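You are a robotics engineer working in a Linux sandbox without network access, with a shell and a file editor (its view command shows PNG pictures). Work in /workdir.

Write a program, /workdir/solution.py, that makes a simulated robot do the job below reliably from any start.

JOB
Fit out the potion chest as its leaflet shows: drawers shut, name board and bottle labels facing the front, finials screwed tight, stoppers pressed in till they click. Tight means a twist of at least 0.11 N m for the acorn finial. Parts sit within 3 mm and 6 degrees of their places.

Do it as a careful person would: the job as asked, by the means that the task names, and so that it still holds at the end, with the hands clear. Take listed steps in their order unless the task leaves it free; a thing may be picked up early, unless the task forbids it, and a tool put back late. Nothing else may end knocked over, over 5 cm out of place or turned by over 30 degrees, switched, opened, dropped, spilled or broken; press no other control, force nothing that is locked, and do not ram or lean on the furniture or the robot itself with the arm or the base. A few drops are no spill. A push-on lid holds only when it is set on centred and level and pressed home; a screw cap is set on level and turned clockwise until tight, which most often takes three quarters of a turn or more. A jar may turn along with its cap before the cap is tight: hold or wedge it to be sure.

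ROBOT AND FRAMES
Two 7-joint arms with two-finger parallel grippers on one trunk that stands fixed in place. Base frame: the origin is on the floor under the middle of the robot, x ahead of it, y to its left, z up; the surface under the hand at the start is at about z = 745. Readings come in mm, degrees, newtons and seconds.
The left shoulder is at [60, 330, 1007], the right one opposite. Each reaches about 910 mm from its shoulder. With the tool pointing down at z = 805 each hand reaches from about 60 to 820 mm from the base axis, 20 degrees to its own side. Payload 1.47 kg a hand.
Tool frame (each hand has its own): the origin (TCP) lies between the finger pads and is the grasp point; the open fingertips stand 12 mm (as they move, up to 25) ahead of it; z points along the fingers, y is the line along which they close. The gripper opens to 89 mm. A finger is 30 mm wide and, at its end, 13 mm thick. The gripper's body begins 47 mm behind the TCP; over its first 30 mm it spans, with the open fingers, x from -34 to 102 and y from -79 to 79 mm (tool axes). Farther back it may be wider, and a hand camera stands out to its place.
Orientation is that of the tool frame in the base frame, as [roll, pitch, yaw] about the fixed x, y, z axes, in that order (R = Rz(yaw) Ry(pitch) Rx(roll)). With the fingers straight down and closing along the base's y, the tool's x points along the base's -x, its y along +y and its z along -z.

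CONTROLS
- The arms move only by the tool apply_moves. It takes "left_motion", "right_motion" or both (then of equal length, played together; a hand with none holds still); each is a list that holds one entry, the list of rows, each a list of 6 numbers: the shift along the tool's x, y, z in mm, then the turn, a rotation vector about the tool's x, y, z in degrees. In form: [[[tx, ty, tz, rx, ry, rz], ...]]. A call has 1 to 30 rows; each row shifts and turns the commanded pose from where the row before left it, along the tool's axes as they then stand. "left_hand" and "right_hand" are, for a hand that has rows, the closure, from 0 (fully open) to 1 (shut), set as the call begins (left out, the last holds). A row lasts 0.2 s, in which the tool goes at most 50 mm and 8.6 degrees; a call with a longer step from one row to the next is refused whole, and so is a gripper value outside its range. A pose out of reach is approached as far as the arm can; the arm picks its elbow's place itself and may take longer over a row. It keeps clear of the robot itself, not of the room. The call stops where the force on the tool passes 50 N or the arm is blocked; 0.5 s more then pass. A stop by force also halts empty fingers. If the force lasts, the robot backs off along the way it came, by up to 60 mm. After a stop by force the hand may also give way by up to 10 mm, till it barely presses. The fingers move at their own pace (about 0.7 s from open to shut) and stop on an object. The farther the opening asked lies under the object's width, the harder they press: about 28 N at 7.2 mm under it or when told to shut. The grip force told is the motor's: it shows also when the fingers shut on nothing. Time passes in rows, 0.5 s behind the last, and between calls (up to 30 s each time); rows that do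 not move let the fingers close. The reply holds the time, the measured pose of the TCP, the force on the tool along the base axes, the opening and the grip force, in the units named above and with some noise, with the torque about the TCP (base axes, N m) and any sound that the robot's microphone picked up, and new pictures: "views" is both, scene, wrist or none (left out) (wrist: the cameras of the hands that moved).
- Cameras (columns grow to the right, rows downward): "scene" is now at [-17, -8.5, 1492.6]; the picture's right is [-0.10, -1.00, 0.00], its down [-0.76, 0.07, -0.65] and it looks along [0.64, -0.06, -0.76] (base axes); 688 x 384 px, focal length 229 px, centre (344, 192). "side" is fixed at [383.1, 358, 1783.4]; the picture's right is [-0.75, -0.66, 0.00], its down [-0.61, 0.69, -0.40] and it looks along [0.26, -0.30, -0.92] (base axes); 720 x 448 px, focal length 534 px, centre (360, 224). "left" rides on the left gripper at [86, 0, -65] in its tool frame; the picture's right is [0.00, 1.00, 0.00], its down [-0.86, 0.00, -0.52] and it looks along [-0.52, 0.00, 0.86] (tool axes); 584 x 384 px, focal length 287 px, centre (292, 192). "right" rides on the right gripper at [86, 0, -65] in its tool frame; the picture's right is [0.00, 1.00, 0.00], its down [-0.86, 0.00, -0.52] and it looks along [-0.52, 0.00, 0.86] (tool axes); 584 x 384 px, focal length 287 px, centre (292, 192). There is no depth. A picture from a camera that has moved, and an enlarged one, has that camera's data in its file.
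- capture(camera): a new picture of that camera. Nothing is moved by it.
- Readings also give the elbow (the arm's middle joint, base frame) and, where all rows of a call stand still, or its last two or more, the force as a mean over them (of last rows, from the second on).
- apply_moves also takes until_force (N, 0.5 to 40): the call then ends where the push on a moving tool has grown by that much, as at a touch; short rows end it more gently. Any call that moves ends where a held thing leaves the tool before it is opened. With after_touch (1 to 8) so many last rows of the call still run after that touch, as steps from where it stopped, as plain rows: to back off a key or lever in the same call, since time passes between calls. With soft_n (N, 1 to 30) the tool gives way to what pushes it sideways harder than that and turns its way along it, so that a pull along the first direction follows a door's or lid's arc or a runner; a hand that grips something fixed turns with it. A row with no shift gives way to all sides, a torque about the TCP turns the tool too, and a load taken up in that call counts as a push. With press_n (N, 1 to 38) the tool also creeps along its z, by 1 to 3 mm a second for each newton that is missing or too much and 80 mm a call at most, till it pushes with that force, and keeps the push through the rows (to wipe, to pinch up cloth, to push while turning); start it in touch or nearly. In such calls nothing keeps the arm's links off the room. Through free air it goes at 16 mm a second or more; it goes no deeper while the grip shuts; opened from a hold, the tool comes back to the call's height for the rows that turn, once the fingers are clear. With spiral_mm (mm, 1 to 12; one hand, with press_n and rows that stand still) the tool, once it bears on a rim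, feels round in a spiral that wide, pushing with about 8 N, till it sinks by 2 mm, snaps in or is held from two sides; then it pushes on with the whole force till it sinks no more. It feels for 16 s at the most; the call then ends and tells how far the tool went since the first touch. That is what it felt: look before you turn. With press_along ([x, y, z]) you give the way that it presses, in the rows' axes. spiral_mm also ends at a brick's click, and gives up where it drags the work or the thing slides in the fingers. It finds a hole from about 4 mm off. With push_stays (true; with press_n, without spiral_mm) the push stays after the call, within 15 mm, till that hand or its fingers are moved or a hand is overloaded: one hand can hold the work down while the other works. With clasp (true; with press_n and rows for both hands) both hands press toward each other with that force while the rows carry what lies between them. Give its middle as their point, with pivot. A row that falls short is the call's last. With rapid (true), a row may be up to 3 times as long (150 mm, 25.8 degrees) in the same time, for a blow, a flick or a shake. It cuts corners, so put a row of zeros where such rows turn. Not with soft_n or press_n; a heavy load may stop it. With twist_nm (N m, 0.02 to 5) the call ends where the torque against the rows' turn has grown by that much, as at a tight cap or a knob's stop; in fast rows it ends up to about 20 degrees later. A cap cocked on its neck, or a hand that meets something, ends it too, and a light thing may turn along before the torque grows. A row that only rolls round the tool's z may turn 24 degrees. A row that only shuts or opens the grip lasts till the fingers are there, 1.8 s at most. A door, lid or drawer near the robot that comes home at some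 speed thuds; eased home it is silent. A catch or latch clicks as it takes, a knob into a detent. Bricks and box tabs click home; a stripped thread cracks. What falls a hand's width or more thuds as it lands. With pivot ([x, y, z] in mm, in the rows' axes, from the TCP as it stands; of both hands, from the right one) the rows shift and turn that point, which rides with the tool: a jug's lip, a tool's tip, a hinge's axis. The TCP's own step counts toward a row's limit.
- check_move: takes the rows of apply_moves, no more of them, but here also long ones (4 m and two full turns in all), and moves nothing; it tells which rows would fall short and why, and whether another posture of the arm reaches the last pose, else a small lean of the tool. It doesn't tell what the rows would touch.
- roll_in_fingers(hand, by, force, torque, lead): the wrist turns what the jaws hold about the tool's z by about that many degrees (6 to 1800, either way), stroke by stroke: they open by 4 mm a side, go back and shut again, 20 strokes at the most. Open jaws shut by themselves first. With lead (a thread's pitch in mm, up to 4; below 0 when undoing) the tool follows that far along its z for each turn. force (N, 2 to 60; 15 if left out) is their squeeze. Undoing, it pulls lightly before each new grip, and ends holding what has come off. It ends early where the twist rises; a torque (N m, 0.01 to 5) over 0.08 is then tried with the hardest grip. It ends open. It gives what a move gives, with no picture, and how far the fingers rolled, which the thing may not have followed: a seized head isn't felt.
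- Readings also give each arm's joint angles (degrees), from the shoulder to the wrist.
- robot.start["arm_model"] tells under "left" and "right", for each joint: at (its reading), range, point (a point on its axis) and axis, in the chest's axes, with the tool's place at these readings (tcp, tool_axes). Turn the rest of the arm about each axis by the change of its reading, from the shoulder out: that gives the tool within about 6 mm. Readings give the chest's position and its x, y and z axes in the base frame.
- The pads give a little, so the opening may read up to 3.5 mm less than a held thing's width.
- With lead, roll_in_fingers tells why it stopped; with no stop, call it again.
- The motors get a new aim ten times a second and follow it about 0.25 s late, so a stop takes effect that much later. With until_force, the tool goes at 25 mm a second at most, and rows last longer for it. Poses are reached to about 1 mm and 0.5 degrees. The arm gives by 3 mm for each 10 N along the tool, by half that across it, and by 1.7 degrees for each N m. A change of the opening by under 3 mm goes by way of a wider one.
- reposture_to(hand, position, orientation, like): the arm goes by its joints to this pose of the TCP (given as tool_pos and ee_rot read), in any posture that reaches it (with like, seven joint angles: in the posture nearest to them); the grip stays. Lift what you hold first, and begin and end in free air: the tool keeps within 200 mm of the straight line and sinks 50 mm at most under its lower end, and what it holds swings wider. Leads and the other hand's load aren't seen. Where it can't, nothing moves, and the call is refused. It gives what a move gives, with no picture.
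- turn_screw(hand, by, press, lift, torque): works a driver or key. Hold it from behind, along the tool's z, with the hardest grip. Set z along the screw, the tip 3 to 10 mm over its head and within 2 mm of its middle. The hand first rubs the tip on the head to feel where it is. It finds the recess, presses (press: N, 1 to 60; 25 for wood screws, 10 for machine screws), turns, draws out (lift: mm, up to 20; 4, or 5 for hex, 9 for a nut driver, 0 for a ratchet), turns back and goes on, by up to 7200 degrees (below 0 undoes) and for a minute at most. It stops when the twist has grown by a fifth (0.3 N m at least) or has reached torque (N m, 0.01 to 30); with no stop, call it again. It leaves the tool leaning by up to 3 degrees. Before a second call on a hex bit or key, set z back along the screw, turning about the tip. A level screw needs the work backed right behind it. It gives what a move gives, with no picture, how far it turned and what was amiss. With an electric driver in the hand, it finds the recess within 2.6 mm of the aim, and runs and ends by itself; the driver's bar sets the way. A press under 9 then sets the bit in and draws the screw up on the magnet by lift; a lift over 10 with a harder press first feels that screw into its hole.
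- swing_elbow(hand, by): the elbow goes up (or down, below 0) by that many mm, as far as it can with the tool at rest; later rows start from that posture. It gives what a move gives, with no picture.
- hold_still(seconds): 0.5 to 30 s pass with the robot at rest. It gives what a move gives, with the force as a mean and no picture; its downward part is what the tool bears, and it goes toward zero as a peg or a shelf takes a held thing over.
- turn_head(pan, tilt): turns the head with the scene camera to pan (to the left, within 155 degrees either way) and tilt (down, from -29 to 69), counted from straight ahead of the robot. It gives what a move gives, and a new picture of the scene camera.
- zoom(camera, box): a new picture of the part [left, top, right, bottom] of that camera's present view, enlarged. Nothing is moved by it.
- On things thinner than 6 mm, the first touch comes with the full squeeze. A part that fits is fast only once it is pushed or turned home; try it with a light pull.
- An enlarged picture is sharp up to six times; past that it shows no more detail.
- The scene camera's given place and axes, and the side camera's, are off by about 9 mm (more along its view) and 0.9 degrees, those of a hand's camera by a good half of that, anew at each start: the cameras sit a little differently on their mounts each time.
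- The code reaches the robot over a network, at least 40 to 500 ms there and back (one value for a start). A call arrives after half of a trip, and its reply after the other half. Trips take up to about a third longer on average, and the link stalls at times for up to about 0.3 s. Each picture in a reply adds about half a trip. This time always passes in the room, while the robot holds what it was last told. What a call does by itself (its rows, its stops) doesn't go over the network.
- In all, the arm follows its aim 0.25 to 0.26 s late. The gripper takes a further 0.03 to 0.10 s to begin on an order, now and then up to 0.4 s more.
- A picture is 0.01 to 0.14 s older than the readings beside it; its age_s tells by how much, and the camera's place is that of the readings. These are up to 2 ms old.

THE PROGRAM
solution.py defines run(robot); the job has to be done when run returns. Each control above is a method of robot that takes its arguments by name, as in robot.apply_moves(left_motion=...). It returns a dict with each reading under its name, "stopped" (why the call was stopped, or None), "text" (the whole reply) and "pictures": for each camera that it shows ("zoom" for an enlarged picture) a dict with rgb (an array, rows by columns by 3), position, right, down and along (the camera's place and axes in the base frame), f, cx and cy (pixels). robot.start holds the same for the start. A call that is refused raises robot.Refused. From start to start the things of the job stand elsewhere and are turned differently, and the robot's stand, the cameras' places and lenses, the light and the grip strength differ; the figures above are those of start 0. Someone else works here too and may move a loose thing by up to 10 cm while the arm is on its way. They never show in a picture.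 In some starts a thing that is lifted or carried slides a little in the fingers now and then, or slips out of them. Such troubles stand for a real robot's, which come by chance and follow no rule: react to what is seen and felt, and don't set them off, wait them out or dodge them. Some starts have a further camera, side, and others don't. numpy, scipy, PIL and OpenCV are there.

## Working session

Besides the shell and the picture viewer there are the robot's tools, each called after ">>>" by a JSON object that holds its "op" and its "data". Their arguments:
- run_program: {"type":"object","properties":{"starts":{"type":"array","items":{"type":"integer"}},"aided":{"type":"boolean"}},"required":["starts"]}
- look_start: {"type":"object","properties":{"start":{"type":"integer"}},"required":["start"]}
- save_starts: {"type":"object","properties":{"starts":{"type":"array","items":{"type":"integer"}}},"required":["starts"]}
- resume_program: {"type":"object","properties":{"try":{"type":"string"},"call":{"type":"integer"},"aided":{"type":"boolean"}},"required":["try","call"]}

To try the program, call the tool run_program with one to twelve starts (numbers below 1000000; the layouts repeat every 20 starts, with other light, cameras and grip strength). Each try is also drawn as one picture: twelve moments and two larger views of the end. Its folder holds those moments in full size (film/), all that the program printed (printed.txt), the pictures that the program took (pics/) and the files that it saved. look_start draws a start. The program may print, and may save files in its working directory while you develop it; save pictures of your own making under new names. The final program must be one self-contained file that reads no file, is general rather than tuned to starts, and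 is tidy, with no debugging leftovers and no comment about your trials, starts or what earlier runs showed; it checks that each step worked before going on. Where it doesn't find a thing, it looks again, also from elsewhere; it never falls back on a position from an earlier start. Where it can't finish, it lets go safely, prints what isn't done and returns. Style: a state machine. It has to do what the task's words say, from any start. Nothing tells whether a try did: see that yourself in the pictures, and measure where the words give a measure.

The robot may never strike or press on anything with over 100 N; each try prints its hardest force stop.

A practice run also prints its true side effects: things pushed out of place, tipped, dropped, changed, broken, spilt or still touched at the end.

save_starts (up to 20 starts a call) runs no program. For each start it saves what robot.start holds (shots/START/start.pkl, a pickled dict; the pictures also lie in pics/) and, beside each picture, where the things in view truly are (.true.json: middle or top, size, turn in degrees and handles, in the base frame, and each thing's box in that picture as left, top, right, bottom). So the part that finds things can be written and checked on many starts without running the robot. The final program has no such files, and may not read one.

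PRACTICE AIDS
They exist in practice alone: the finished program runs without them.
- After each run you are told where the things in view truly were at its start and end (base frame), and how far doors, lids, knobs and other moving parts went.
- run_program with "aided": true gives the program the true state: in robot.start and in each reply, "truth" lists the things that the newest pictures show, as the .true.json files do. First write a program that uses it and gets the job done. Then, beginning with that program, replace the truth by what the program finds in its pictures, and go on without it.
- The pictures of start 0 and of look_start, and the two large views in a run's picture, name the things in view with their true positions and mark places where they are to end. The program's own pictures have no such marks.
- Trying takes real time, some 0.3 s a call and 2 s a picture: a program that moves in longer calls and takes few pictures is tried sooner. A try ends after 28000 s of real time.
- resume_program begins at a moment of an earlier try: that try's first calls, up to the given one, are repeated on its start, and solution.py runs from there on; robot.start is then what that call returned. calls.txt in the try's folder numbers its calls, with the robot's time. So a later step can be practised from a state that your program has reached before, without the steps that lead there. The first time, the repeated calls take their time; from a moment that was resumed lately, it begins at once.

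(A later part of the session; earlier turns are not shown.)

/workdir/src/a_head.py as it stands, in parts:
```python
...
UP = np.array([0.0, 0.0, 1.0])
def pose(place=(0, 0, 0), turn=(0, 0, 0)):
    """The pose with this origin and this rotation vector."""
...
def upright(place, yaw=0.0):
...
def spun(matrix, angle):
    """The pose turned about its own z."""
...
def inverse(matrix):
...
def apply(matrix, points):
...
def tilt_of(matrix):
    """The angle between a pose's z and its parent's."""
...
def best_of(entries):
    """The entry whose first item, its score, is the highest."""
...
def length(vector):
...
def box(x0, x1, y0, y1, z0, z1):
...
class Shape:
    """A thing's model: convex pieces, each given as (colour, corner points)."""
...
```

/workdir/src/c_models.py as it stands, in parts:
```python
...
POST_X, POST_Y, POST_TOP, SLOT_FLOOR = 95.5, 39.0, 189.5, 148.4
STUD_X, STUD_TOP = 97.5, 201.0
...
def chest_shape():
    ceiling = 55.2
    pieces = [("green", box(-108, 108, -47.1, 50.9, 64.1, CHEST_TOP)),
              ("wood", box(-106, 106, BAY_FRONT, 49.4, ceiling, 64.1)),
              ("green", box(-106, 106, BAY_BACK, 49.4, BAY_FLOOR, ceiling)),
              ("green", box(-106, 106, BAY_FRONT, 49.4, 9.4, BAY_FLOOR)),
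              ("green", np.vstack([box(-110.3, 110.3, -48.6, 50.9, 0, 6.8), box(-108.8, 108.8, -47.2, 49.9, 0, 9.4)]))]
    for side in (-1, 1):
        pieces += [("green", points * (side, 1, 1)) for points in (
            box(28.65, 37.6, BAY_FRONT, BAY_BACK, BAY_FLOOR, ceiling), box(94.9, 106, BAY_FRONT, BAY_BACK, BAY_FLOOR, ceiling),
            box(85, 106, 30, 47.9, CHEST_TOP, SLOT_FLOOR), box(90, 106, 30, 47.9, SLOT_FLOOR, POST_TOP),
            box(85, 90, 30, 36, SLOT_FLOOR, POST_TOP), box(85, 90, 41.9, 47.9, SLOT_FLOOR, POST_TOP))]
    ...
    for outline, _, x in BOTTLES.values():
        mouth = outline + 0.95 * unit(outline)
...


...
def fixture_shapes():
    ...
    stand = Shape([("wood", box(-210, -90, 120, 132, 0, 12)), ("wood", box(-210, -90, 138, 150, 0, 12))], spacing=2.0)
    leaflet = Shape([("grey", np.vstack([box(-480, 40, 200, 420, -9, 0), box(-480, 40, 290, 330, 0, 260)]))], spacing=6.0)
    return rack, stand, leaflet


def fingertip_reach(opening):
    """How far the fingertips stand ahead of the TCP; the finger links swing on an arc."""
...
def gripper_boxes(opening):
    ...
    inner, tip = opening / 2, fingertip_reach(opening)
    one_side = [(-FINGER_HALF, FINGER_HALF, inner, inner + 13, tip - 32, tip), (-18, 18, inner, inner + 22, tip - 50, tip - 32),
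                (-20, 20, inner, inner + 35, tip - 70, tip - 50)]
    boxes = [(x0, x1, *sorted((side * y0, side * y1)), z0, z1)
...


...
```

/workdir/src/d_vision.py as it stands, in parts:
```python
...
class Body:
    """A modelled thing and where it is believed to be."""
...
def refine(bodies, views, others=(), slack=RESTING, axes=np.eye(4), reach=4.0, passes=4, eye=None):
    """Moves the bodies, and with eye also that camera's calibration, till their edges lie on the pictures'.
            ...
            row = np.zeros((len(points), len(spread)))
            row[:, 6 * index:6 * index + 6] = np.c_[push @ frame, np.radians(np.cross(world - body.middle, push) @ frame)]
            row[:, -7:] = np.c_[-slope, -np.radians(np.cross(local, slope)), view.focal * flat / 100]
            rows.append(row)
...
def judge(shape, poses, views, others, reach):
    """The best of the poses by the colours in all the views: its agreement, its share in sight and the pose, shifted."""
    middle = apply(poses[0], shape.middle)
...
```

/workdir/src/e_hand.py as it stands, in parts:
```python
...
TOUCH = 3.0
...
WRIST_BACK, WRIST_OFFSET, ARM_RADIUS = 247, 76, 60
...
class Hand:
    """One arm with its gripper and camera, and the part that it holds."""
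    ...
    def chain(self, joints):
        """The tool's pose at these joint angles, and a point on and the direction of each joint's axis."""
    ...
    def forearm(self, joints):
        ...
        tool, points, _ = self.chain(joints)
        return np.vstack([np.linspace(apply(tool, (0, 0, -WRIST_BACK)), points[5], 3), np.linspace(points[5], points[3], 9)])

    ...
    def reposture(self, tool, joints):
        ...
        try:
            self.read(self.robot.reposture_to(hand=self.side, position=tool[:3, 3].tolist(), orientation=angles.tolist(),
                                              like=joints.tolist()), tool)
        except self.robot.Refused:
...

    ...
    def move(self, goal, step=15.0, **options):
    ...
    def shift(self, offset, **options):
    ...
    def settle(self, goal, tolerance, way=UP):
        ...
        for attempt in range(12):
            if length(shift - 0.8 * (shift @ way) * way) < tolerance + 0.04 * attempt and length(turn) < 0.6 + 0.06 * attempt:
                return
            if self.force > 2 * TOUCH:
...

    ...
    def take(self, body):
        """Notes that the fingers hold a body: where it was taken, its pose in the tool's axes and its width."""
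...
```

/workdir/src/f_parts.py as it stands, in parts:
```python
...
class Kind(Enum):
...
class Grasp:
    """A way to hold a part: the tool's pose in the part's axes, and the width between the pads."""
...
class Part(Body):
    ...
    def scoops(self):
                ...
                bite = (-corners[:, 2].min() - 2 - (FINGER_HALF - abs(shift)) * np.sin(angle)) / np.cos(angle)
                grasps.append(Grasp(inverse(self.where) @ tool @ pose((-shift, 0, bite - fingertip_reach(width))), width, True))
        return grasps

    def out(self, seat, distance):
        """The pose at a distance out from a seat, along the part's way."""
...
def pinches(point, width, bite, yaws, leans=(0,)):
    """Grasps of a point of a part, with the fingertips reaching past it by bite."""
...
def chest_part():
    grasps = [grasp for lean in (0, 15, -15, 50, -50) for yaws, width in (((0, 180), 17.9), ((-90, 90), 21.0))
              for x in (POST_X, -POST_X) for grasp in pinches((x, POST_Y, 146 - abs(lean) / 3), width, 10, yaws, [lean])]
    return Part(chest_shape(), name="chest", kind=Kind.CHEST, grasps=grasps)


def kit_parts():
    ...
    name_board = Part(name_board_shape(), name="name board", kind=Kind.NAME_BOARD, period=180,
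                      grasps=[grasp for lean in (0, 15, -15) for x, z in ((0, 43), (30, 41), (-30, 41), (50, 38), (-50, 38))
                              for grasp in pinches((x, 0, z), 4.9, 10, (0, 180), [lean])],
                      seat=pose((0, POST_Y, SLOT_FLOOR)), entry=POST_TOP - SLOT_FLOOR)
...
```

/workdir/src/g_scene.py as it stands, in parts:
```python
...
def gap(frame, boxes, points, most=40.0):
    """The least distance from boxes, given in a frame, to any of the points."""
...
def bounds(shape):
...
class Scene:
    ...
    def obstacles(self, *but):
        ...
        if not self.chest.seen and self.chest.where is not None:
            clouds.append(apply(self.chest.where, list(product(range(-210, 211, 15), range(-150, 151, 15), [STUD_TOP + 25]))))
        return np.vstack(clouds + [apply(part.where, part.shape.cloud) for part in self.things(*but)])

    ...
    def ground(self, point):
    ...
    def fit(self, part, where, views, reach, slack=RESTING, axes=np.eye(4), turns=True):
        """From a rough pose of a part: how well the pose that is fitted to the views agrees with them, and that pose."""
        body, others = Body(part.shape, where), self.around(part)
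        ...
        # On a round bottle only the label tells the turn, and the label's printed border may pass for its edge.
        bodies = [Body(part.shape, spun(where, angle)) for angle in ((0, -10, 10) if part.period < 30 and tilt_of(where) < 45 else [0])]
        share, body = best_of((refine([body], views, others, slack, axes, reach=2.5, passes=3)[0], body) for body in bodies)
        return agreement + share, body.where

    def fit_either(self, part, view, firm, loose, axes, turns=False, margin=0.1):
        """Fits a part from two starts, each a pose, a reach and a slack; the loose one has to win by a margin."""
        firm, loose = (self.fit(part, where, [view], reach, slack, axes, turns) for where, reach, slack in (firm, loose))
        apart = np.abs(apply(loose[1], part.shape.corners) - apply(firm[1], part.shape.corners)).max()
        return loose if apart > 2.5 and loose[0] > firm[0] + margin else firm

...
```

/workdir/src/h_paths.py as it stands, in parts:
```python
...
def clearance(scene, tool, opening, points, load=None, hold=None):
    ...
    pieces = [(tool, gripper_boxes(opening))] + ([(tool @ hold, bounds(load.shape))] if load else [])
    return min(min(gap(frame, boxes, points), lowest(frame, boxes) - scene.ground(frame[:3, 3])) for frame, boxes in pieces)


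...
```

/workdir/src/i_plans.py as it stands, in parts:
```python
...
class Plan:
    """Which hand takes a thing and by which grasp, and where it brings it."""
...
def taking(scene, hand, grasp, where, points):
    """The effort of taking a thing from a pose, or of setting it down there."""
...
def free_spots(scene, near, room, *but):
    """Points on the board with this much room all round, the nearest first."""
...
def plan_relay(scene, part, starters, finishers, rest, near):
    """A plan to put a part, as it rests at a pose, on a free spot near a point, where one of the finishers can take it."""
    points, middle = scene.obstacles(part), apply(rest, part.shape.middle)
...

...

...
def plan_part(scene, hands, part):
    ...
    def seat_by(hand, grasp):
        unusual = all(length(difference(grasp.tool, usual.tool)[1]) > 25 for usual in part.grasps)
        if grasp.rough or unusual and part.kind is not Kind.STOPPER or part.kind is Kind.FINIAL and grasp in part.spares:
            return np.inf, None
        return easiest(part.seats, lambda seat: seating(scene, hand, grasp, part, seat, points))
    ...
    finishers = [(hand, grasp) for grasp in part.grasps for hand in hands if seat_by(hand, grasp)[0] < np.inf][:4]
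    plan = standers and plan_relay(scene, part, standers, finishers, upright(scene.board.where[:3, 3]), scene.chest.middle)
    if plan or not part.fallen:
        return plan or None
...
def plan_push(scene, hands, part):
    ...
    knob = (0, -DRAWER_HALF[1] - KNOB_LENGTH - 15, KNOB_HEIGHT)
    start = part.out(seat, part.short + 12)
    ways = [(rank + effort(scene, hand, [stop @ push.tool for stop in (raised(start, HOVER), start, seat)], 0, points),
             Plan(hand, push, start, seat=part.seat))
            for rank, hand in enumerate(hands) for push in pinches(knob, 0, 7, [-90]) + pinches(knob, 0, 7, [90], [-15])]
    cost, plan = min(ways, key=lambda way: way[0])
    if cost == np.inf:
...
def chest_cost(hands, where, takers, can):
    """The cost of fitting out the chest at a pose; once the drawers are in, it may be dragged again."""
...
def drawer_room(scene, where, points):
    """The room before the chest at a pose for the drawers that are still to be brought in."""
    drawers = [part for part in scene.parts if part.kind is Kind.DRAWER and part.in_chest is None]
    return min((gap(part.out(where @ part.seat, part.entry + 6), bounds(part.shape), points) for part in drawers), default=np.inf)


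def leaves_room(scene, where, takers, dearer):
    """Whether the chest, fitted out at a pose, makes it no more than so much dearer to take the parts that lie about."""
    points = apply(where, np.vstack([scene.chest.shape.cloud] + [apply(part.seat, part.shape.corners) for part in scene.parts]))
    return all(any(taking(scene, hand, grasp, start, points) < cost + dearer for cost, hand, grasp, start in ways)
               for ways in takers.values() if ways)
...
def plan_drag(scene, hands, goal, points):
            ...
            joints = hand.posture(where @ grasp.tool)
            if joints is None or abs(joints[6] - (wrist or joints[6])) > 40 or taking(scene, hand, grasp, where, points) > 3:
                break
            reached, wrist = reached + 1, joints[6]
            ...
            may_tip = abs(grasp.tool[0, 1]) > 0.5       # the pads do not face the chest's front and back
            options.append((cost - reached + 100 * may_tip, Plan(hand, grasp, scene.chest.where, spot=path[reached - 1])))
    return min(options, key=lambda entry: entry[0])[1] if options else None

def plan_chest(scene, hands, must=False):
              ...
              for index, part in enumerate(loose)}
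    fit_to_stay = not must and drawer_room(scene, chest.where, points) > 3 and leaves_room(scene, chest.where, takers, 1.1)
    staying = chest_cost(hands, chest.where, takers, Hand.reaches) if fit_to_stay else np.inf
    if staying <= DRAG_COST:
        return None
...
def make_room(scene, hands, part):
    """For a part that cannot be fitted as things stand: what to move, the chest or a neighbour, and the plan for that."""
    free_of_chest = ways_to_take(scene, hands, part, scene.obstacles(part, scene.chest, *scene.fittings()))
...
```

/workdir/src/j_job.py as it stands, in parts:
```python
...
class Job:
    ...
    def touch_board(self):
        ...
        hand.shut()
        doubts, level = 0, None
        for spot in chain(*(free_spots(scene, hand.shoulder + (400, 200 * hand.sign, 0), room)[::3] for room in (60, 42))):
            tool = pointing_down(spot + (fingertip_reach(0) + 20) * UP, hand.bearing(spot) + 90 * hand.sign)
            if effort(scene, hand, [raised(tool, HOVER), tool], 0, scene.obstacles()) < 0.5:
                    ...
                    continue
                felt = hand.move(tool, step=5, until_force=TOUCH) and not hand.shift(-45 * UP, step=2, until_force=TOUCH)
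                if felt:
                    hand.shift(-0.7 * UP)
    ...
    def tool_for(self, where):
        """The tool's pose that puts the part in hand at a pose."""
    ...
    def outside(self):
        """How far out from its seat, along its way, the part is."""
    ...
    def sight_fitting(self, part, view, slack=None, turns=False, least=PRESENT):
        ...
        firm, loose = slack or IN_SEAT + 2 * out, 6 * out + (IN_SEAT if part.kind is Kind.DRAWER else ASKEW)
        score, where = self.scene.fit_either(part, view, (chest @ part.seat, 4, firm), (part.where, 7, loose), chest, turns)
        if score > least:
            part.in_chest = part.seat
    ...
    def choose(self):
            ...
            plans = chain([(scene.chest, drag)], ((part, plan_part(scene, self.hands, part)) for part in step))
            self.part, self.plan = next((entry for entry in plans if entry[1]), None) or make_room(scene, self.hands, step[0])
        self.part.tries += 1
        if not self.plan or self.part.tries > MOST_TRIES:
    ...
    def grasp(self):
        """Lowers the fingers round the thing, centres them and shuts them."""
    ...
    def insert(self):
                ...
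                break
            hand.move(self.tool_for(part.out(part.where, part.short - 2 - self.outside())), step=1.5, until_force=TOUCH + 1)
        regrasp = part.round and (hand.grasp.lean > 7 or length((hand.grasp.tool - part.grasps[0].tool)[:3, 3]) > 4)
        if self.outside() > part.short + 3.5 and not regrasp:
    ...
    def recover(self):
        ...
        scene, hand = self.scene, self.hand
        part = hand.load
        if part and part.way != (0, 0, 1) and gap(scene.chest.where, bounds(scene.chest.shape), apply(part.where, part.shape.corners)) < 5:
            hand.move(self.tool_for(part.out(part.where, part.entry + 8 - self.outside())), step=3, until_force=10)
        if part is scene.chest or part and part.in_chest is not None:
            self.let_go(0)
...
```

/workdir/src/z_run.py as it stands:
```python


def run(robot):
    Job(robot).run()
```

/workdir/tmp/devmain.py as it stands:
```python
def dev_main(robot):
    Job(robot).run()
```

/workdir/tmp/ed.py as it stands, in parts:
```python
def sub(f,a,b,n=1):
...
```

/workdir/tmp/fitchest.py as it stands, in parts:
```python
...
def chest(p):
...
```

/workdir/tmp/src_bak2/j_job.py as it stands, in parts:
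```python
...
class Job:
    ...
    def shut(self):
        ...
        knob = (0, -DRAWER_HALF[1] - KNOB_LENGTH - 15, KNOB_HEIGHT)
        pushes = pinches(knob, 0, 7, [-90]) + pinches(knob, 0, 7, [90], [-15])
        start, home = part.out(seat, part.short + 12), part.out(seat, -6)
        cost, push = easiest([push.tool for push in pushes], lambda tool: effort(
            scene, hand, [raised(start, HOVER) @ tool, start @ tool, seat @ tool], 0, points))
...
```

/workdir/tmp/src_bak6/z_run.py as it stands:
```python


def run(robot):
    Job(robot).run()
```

```bash
cd /workdir/tmp; python - <<'EOF'
from ed import sub
sub('c_models.py','BAY_FLOOR, ceiling), box(94.9,','BAY_FLOOR, ceiling),\n            box(94.9,')
sub('c_models.py','''    leaflet = Shape([("grey", np.vstack([box(-480, 40, 200, 420, -9, 0), box(-480, 40, 290, 330, 0, 260)]))], spacing=6.0)''','''    leaflet = Shape([("grey", np.vstack([box(-480, 40, 200, 420, -9, 0), box(-480, 40, 290, 330, 0, 260)]))], 6.0)''')
sub('c_models.py','tip - 32, tip), (-18,','tip - 32, tip),\n                (-18,')
sub('d_vision.py','''            row[:, 6 * index:6 * index + 6] = np.c_[push @ frame, np.radians(np.cross(world - body.middle, push) @ frame)]
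''','''            twist = np.radians(np.cross(world - body.middle, push))
            row[:, 6 * index:6 * index + 6] = np.c_[push @ frame, twist @ frame]
''')
sub('d_vision.py','The best of the poses by the colours in all the views: its agreement, its share in sight and the pose, shifted.','The best of the poses by the views\' colours: its agreement, its share in sight and the pose, shifted.')
sub('e_hand.py','''        return np.vstack([np.linspace(apply(tool, (0, 0, -WRIST_BACK)), points[5], 3), np.linspace(points[5], points[3], 9)])''','''        flange, wrist, elbow = apply(tool, (0, 0, -WRIST_BACK)), points[5], points[3]
        return np.vstack([np.linspace(flange, wrist, 3), np.linspace(wrist, elbow, 9)])''')
sub('e_hand.py','''position=tool[:3, 3].tolist(), orientation=angles.tolist(),
                                              like=joints.tolist()), tool)''','''position=tool[:3, 3].tolist(),
                                              orientation=angles.tolist(), like=joints.tolist()), tool)''')
sub('e_hand.py','''            if length(shift - 0.8 * (shift @ way) * way) < tolerance + 0.04 * attempt and length(turn) < 0.6 + 0.06 * attempt:
''','''            across = shift - 0.8 * (shift @ way) * way
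            if length(across) < tolerance + 0.04 * attempt and length(turn) < 0.6 + 0.06 * attempt:
''')
sub('f_parts.py','''                grasps.append(Grasp(inverse(self.where) @ tool @ pose((-shift, 0, bite - fingertip_reach(width))), width, True))
''','''                back = pose((-shift, 0, bite - fingertip_reach(width)))
                grasps.append(Grasp(inverse(self.where) @ tool @ back, width, rough=True))
''')
sub('f_parts.py','''              for x in (POST_X, -POST_X) for grasp in''','''              for x in (POST_X, -POST_X)
              for grasp in''')
sub('f_parts.py','''for lean in (0, 15, -15) for x, z in''','''for lean in (0, 15, -15)
                              for x, z in''')
sub('g_scene.py','''            clouds.append(apply(self.chest.where, list(product(range(-210, 211, 15), range(-150, 151, 15), [STUD_TOP + 25]))))
''','''            roof = list(product(range(-210, 211, 15), range(-150, 151, 15), [STUD_TOP + 25]))
            clouds.append(apply(self.chest.where, roof))
''')
sub('g_scene.py','From a rough pose of a part: how well the pose that is fitted to the views agrees with them, and that pose.','Fits a part to the views from a rough pose; gives how well it then agrees with them, and its pose.')
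sub('g_scene.py','''        bodies = [Body(part.shape, spun(where, angle)) for angle in ((0, -10, 10) if part.period < 30 and tilt_of(where) < 45 else [0])]
        share, body = best_of((refine([body], views, others, slack, axes, reach=2.5, passes=3)[0], body) for body in bodies)
''','''        angles = (0, -10, 10) if part.period < 30 and tilt_of(where) < 45 else [0]
        bodies = [Body(part.shape, spun(where, angle)) for angle in angles]
        share, body = best_of((refine([body], views, others, slack, axes, 2.5, passes=3)[0], body) for body in bodies)
''')
sub('g_scene.py','''axes, turns) for where, reach, slack in (firm, loose))''','''axes, turns)
                       for where, reach, slack in (firm, loose))''')
sub('h_paths.py','''scene.ground(frame[:3, 3])) for frame, boxes in pieces)''','''scene.ground(frame[:3, 3]))
               for frame, boxes in pieces)''')
sub('i_plans.py','A plan to put a part, as it rests at a pose, on a free spot near a point, where one of the finishers can take it.','A plan to put a part, as it rests at a pose, on a free spot near a point, where a finisher can take it.')
sub('i_plans.py','''        if grasp.rough or unusual and part.kind is not Kind.STOPPER or part.kind is Kind.FINIAL and grasp in part.spares:
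''','''        shaky = grasp.rough or part.kind is Kind.FINIAL and grasp in part.spares
        if shaky or unusual and part.kind is not Kind.STOPPER:
''')
sub('i_plans.py','''    plan = standers and plan_relay(scene, part, standers, finishers, upright(scene.board.where[:3, 3]), scene.chest.middle)
''','''    standing = upright(scene.board.where[:3, 3])
    plan = standers and plan_relay(scene, part, standers, finishers, standing, scene.chest.middle)
''')
sub('i_plans.py','''            for rank, hand in enumerate(hands) for push in pinches(knob, 0, 7, [-90]) + pinches(knob, 0, 7, [90], [-15])]
''','''            for rank, hand in enumerate(hands) for push in pushes]
''')
sub('i_plans.py','''    start = part.out(seat, part.short + 12)
''','''    pushes = pinches(knob, 0, 7, [-90]) + pinches(knob, 0, 7, [90], [-15])
    start = part.out(seat, part.short + 12)
''')
sub('i_plans.py','''bounds(part.shape), points) for part in drawers), default=np.inf)''','''bounds(part.shape), points) for part in drawers),
               default=np.inf)''')
sub('i_plans.py','Whether the chest, fitted out at a pose, makes it no more than so much dearer to take the parts that lie about.','Whether the chest, fitted out at a pose, makes the parts that lie about at most so much dearer to take.')
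sub('i_plans.py','''    points = apply(where, np.vstack([scene.chest.shape.cloud] + [apply(part.seat, part.shape.corners) for part in scene.parts]))
''','''    fitted = [apply(part.seat, part.shape.corners) for part in scene.parts]
    points = apply(where, np.vstack([scene.chest.shape.cloud] + fitted))
''')
sub('i_plans.py','''            if joints is None or abs(joints[6] - (wrist or joints[6])) > 40 or taking(scene, hand, grasp, where, points) > 3:
''','''            smooth = joints is not None and abs(joints[6] - (wrist or joints[6])) <= 40
            if not smooth or taking(scene, hand, grasp, where, points) > 3:
''')
sub('i_plans.py','''            options.append((cost - reached + 100 * may_tip, Plan(hand, grasp, scene.chest.where, spot=path[reached - 1])))
''','''            plan = Plan(hand, grasp, scene.chest.where, spot=path[reached - 1])
            options.append((cost - reached + 100 * may_tip, plan))
''')
sub('i_plans.py','''    fit_to_stay = not must and drawer_room(scene, chest.where, points) > 3 and leaves_room(scene, chest.where, takers, 1.1)
    staying = chest_cost(hands, chest.where, takers, Hand.reaches) if fit_to_stay else np.inf
''','''    staying = np.inf
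    if not must and drawer_room(scene, chest.where, points) > 3 and leaves_room(scene, chest.where, takers, 1.1):
        staying = chest_cost(hands, chest.where, takers, Hand.reaches)
''')
sub('i_plans.py','For a part that cannot be fitted as things stand: what to move, the chest or a neighbour, and the plan for that.','For a part that cannot be fitted as things stand: what to move, the chest or a neighbour, and its plan.')
sub('j_job.py','''        doubts, level = 0, None
        for spot in chain(*(free_spots(scene, hand.shoulder + (400, 200 * hand.sign, 0), room)[::3] for room in (60, 42))):
''','''        doubts, level, near = 0, None, hand.shoulder + (400, 200 * hand.sign, 0)
        for spot in chain(*(free_spots(scene, near, room)[::3] for room in (60, 42))):
''')
sub('j_job.py','''                felt = hand.move(tool, step=5, until_force=TOUCH) and not hand.shift(-45 * UP, step=2, until_force=TOUCH)
''','''                free = hand.move(tool, step=5, until_force=TOUCH)
                felt = free and not hand.shift(-45 * UP, step=2, until_force=TOUCH)
''')
sub('j_job.py','''(part.where, 7, loose), chest, turns)''','''(part.where, 7, loose),
                                             chest, turns)''')
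sub('j_job.py','''            self.part, self.plan = next((entry for entry in plans if entry[1]), None) or make_room(scene, self.hands, step[0])
''','''            feasible = next((entry for entry in plans if entry[1]), None)
            self.part, self.plan = feasible or make_room(scene, self.hands, step[0])
''')
sub('j_job.py','''            hand.move(self.tool_for(part.out(part.where, part.short - 2 - self.outside())), step=1.5, until_force=TOUCH + 1)
''','''            goal = part.out(part.where, part.short - 2 - self.outside())
            hand.move(self.tool_for(goal), step=1.5, until_force=TOUCH + 1)
''')
sub('j_job.py','''        part = hand.load
        if part and part.way != (0, 0, 1) and gap(scene.chest.where, bounds(scene.chest.shape), apply(part.where, part.shape.corners)) < 5:
''','''        part, outline = hand.load, bounds(scene.chest.shape)
        if part and part.kind is Kind.DRAWER and gap(scene.chest.where, outline, apply(part.where, part.shape.corners)) < 5:
''')
sub('j_job.py','''        part, outline = hand.load, bounds(scene.chest.shape)
        if part and part.kind is Kind.DRAWER and gap(scene.chest.where, outline, apply(part.where, part.shape.corners)) < 5:
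''','''        part, chest = hand.load, scene.chest
        corners = part and apply(part.where, part.shape.corners)
        if part and part.kind is Kind.DRAWER and gap(chest.where, bounds(chest.shape), corners) < 5:
''')
sub('j_job.py','if part is scene.chest or part and part.in_chest','if part is chest or part and part.in_chest')
EOF
cd ..; awk 'length>120{print FILENAME":"FNR": "length}' src/*.py; sed -n '/^def unburnt/,$p;/^@lru_cache/,$p' src/b_colours.py | uniq | head -60; sed -n 30,125p src/a_head.py
```

```text
@lru_cache(maxsize=None)
def colour_table():
    """For each cell of the RGB cube, the probability of each material."""
    cells = (np.indices((COLOUR_LEVELS,) * 3).reshape(3, -1).T + 0.5) * COLOUR_STEP
    hue, saturation, brightness = hue_saturation_brightness(cells)
    grain = np.float32(1.5 / cells.max(1))
    table = np.zeros((len(cells), len(COLOURS)), np.float32)
    for column, shades in zip(table.T, COLOURS.values()):
        for mean_h, spread_h, mean_s, spread_s, mean_b, spread_b in shades:
            spread_h = np.minimum(np.hypot(spread_h, 50 * grain / (saturation + 0.02)), 130)
            spread_s = np.hypot(spread_s, grain)
            distance = ((wrap(hue - mean_h) / spread_h) ** 2 + ((saturation - mean_s) / spread_s) ** 2
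                        + ((brightness - mean_b) / spread_b) ** 2)
            column += (1 + distance / 8) ** -5.5 / (spread_h * spread_s * spread_b * len(shades))
    return table / (table.sum(1, keepdims=True) + 1e-4)

def unburnt(image):
    """A picture with its burnt-out channels made up as for a warm colour like the board's."""
    red, green, blue = image.transpose(2, 0, 1)
    green = np.where((green > 250) & (blue < 248), np.maximum(green, 1.33 * blue), green)
    red = np.where((red > 250) & (blue < 248), np.maximum(red, 1.18 * green), red)
    return np.dstack([red, green, blue])

def balance(pixels):
    """The gains that give the project board, the largest bright tan area, its nominal colour."""
    hue, saturation, brightness = hue_saturation_brightness(pixels)
    tan = (hue > 22) & (hue < 62) & (saturation > 0.28) & (saturation < 0.68)
    if tan.sum() < 200:
        return np.ones(3)
    logs = np.log(pixels[tan] + 1)
    mode = np.median(logs[brightness[tan] >= np.percentile(brightness[tan], 70)], axis=0)
    for _ in range(5):
        gaps = logs - mode
        near = (np.ptp(gaps, axis=1) < 0.1) & (np.abs(gaps.mean(1)) < 0.2)
        mode = logs[near].mean(0) if near.any() else mode
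    return BOARD_RGB / np.exp(mode)
    matrix = np.eye(4)
    matrix[:3, :3] = cv2.Rodrigues(np.radians(np.array(turn, float)))[0]
    matrix[:3, 3] = place
    return matrix


def upright(place, yaw=0.0):
    return pose(place, (0, 0, yaw))


def lying(place, yaw=0.0):
    """The pose of a thing that has fallen on its back."""
    return upright(place, yaw) @ pose(turn=(-90, 0, 0))


def spun(matrix, angle):
    """The pose turned about its own z."""
    return matrix @ upright((0, 0, 0), angle)


def framed(place, axes):
    """The pose with this origin and these x, y and z axes."""
    matrix = pose(place)
    matrix[:3, :3] = Rotation.from_matrix(np.transpose(axes)).as_matrix()
    return matrix


def inverse(matrix):
    return np.linalg.inv(matrix)


def apply(matrix, points):
    return np.asarray(points, float) @ matrix[:3, :3].T + matrix[:3, 3]


def rotation_of(matrix):
    return np.degrees(cv2.Rodrigues(np.array(matrix[:3, :3]))[0].ravel())


def yaw_of(matrix):
    return np.degrees(np.arctan2(matrix[1, 0], matrix[0, 0]))


def tilt_of(matrix):
    """The angle between a pose's z and its parent's."""
    return np.degrees(np.arccos(np.clip(matrix[2, 2], -1, 1)))


def wrap(angle):
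    return (angle + 180) % 360 - 180


def best_of(entries):
    """The entry whose first item, its score, is the highest."""
    return max(entries, key=lambda entry: entry[0])


def length(vector):
    return float(np.linalg.norm(vector))


def unit(vectors):
    return vectors / np.maximum(np.linalg.norm(vectors, axis=-1, keepdims=True), 1e-9)


def nudged(matrix, shift, turn=(0, 0, 0)):
    """The pose shifted, and turned about its own origin, in its parent's axes."""
    result = pose(turn=turn) @ matrix
    result[:3, 3] = matrix[:3, 3] + shift
    return result


def raised(matrix, height):
    return nudged(matrix, height * UP)


def difference(first, last):
    """The shift and the turn, in the parent's axes, that take one pose to another."""
    return last[:3, 3] - first[:3, 3], rotation_of(last @ inverse(first))


def between(first, last, step, turn):
    """Poses from after the first to the last, at most a step and a turn apart."""
    shift, angle = difference(first, last)
    count = max(1, int(np.ceil(max(length(shift) / step, length(angle) / turn))))
    return [nudged(first, shift * i / count, angle * i / count) for i in range(1, count + 1)]


def box(x0, x1, y0, y1, z0, z1):
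    return np.array(list(product((x0, x1), (y0, y1), (z0, z1))), float)


def oval(half_x, half_y, corners=32):
    angles = np.arange(corners) * 2 * np.pi / corners
    return np.c_[half_x * np.cos(angles), half_y * np.sin(angles)]
```

```bash
cd /workdir; ls; cat build.sh; wc -l src/*.py
```

```text
__pycache__
build.sh
pics
runs
shots
solution.py
src
start0
tmp
#!/bin/bash
# build.sh final | dev [main file]
cd /workdir
cat src/[a-y]_*.py > solution.py
if [ "$1" != final ]; then cat tmp/dev.py ${2:-tmp/devmain.py} >> solution.py; else cat src/z_run.py >> solution.py; fi
python -m py_compile solution.py && wc -l solution.py
   198 src/a_head.py
    82 src/b_colours.py
   122 src/c_models.py
   253 src/d_vision.py
   211 src/e_hand.py
   161 src/f_parts.py
   223 src/g_scene.py
    95 src/h_paths.py
   268 src/i_plans.py
   598 src/j_job.py
     4 src/z_run.py
  2215 total
```

```bash
cd /workdir; ./build.sh dev; cat tmp/dev.py; cat tmp/devmain.py; cat tmp/stress.py; cat src/z_run.py
```

```text
2298 solution.py


# ======== dev wrapper ========
import pickle, time, traceback, sys, copy
np.set_printoptions(precision=2, suppress=True, linewidth=200)
LOG = None
def note(*a):
    global LOG
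    LOG = LOG or open('trace.txt', 'w')
    print(*a, file=LOG, flush=True)
class Rec:
    def __init__(s, robot):
        s._r = robot; s.Refused = robot.Refused; s.start = robot.start; s.log = []; s.n = 0; s.t = 0; s.truth = {}
    def __getattr__(s, name):
        f = getattr(s._r, name)
        def call(**kw):
            s.n += 1
            try: r = f(**kw)
            except s.Refused as e:
                s.log.append((name, kw, str(e))); note(s.n, '   REFUSED', name, e); raise
            s.log.append((name, kw, dict(r, pictures={k: dict(p, rgb=None) for k, p in r.get('pictures', {}).items()}))); s.t = r.get('time', s.t)
            k = kw.get('hand') or ('left' if 'left_motion' in kw else 'right')
            if name in ('capture', 'zoom'): note(s.n, 'capture', kw['camera'])
            elif kw.get('views'): note(s.n, 'capture', k, [(t['name'][:12], t['centre'], t['yaw'], t.get('tilt')) for t in r.get('truth', []) if length(np.array(t['centre']) - r[k + '_tool_pos']) < 65 and 'project' not in t['name']] or '', r['stopped'] or '')
            else:
                extra = [l.replace('the force on the tool changed by as much as was asked','TOUCH')[:70] for l in r['text'].split('\n') if not l.startswith(('left_', 'right_', 'chest ', 'head ', 'time:', 'left joints', 'right joints'))]
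                note(s.n, f'{s.t:.0f}s', name[:5], k[0], np.array(r[k + '_tool_pos']), 'F', np.array(r[k + '_wrist_force']), 'w', r[k + '_grip_width'], 'J7', r[k + '_joint angles'][6], kw.get('until_force', ''), extra or '')
            return r
        return call
def instrument():
    fit, run = Scene.fit, Job.run
    def fit2(self, part, where, views, reach, *a, **k):
        score, out = fit(self, part, where, views, reach, *a, **k)
        if len(views) == 1:
            d = inverse(where) @ out
            note('      fit', part.name, f'{score:.2f}', apply(d, part.shape.middle) - part.shape.middle, rotation_of(d), '@', apply(out, part.shape.middle), f'{yaw_of(out):.1f}')
        return score, out
    Scene.fit = fit2
    def sl2(self, sl, *view):
        h0 = self.hand.hold; sl(self, *view); d = self.hand.hold; s = self.part.shape
        T = [t for t in self.hand.reply.get('truth', []) if length(np.array(t['centre']) - self.part.middle) < 15]
        note('      hold', apply(d, s.middle) - apply(h0, s.middle), rotation_of(d @ inverse(h0)), *([' true-est', (np.array(T[0]['centre']) - self.part.middle) @ self.hand.tool[:3, :3], T[0].get('tilt'), f'{tilt_of(self.part.where):.0f}'] if T else []))
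    Job.sight_load = lambda self, view, f=Job.sight_load: sl2(self, f, view)
    Job.sight_name_board = lambda self, f=Job.sight_name_board: sl2(self, f)
    sight = Scene.in_sight
    def sight2(self, part, view):
        r = sight(self, part, view)
        if r[1] > 0.6 and r[0] < 0.2: note('      in_sight', part.name, f'{r[0]:.2f} {r[1]:.2f}')
        return r
    Scene.in_sight = sight2
    for st in State:
        if st is State.END: continue
        def wrap_(f, st=st):
            def g(self):
                STATES.append((self.robot.n, st.name, snapshot(self)))
                note(f'== {st.name} call {self.robot.n} {self.part.name if self.part else ""} {self.hand.side} cpu {time.process_time():.0f}')
                try: return f(self)
                except Trouble as e: note('   TROUBLE', e); raise
            return g
        setattr(Job, st.name.lower(), wrap_(getattr(Job, st.name.lower())))
STATES = []
def snapshot(job):
    allp = [job.scene.chest] + job.scene.parts
    ix = lambda p: None if p is None else allp.index(p)
    pl = job.plan
    return copy.deepcopy(dict(board=job.scene.board.where,
        parts=[{k: v for k, v in vars(p).items() if k not in ('shape', 'grasps', 'spares', 'host', 'kind', 'name', 'seat', 'way', 'entry', 'short', 'period', 'waist')} for p in allp],
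        hands=[dict(eye=vars(h.eye), load=ix(h.load), hold=h.hold, origin=h.origin, held_width=h.held_width, aim=h.aim) for h in job.hands],
        hand=job.hands.index(job.hand), part=ix(job.part), surveyed=job.surveyed, onlooker=job.onlooker and job.hands.index(job.onlooker), cal=[job.hands.index(h) for h in job.calibrated],
        plan=pl and dict(vars(pl), hand=job.hands.index(pl.hand), grasp=vars(pl.grasp))))
def restore(job, S):
    allp = [job.scene.chest] + job.scene.parts
    job.scene.board.where = S['board']
    for p, d in zip(allp, S['parts']): vars(p).update(d)
    for h, d in zip(job.hands, S['hands']):
        vars(h.eye).update(d['eye']); h.load = None if d['load'] is None else allp[d['load']]; h.origin = d.get('origin'); h.hold, h.held_width, h.aim = d['hold'], d['held_width'], d['aim']
    job.surveyed = S.get('surveyed', True); job.hand = job.hands[S['hand']]; job.part = None if S['part'] is None else allp[S['part']]; job.calibrated = [job.hands[i] for i in S['cal']]
    job.onlooker = None if S.get('onlooker') is None else job.hands[S['onlooker']]
    pl = S['plan']; job.plan = pl and Plan(**dict(pl, hand=job.hands[pl['hand']], grasp=Grasp(**pl['grasp'])))
def run(robot):
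    rec = Rec(robot); t0 = time.time(); instrument()
    try: dev_main(rec)
    except BaseException: traceback.print_exc(file=sys.stdout)
    pickle.dump((rec.start, rec.log), open('log.pkl', 'wb')); pickle.dump(STATES, open('states.pkl', 'wb'))
    print(f'real {time.time() - t0:.0f} cpu {time.process_time():.0f} sim {rec.t:.0f} calls {rec.n}')
def dev_main(robot):
    Job(robot).run()
def dev_main(robot):
    job = Job(robot); P = job.scene.parts
    rng = np.random.default_rng(int(abs(robot.start['pictures']['left']['rgb'].astype(int).sum())) % 100000)
    f, b, s = rng.permutation([4, 5]), rng.permutation([6, 7, 8, 9]), rng.permutation([10, 11, 12, 13])
    drops = {P[f[0]], P[b[0]], P[s[0]]}; spare = {P[rng.integers(3)], P[f[1]], P[b[1]], P[s[1]]}; lose = {P[s[2]]}
    al, pr, lift, wt = Job.align, Job.press, Job.lift, ways_to_take
    def drop(self):
        h, p = self.hand, self.part
        if p not in drops: return al(self)
        drops.remove(p); spots = free_spots(self.scene, p.middle, 55, p)[:25]; a = rng.uniform(0, 6.28)
        goal = self.tool_for(upright(spots[rng.integers(len(spots))] + 85 * UP, yaw_of(p.where)))
        travel(self.scene, h, goal)
        k = 48 if p.kind is Kind.BOTTLE else 35; h.move(h.aim @ pose(turn=(k * np.cos(a), k * np.sin(a), 0))); h.shift(-25 * UP); h.open(60); p.seen = False; h.move(goal)
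        note('   FORCED DROP', p.name)
        raise Trouble('forced drop of ' + p.name)
    def press(self):
        if self.part not in lose: return pr(self)
        lose.clear(); self.scene.place(self.part, self.seat()); self.let_go(45); self.part.seen = False
        raise Trouble('forced loss')
    picks = {p: [p.spares[i] for i in rng.permutation(len(p.spares))[:4]] for p in spare}
    def wt2(scene, hands, part, points):
        if part in spare and part.in_chest is None and job.scene.chest.tries < 99 and sys._getframe(1).f_code.co_name == 'plan_part':
            keep = part.grasps, part.spares; part.grasps, part.spares = [], picks[part]
            r = wt(scene, hands, part, points); part.grasps, part.spares = keep
            if r: return r
        return wt(scene, hands, part, points)
    def lift2(self):
        if self.part in spare: note('   FORCED SPARE', self.part.name, self.plan.grasp.tool[:3, 3], round(self.plan.grasp.lean), self.plan.seat is None)
        spare.discard(self.part); return lift(self)
    Job.align, Job.press, Job.lift = drop, press, lift2; globals()['ways_to_take'] = wt2
    job.run()


def run(robot):
    Job(robot).run()
```

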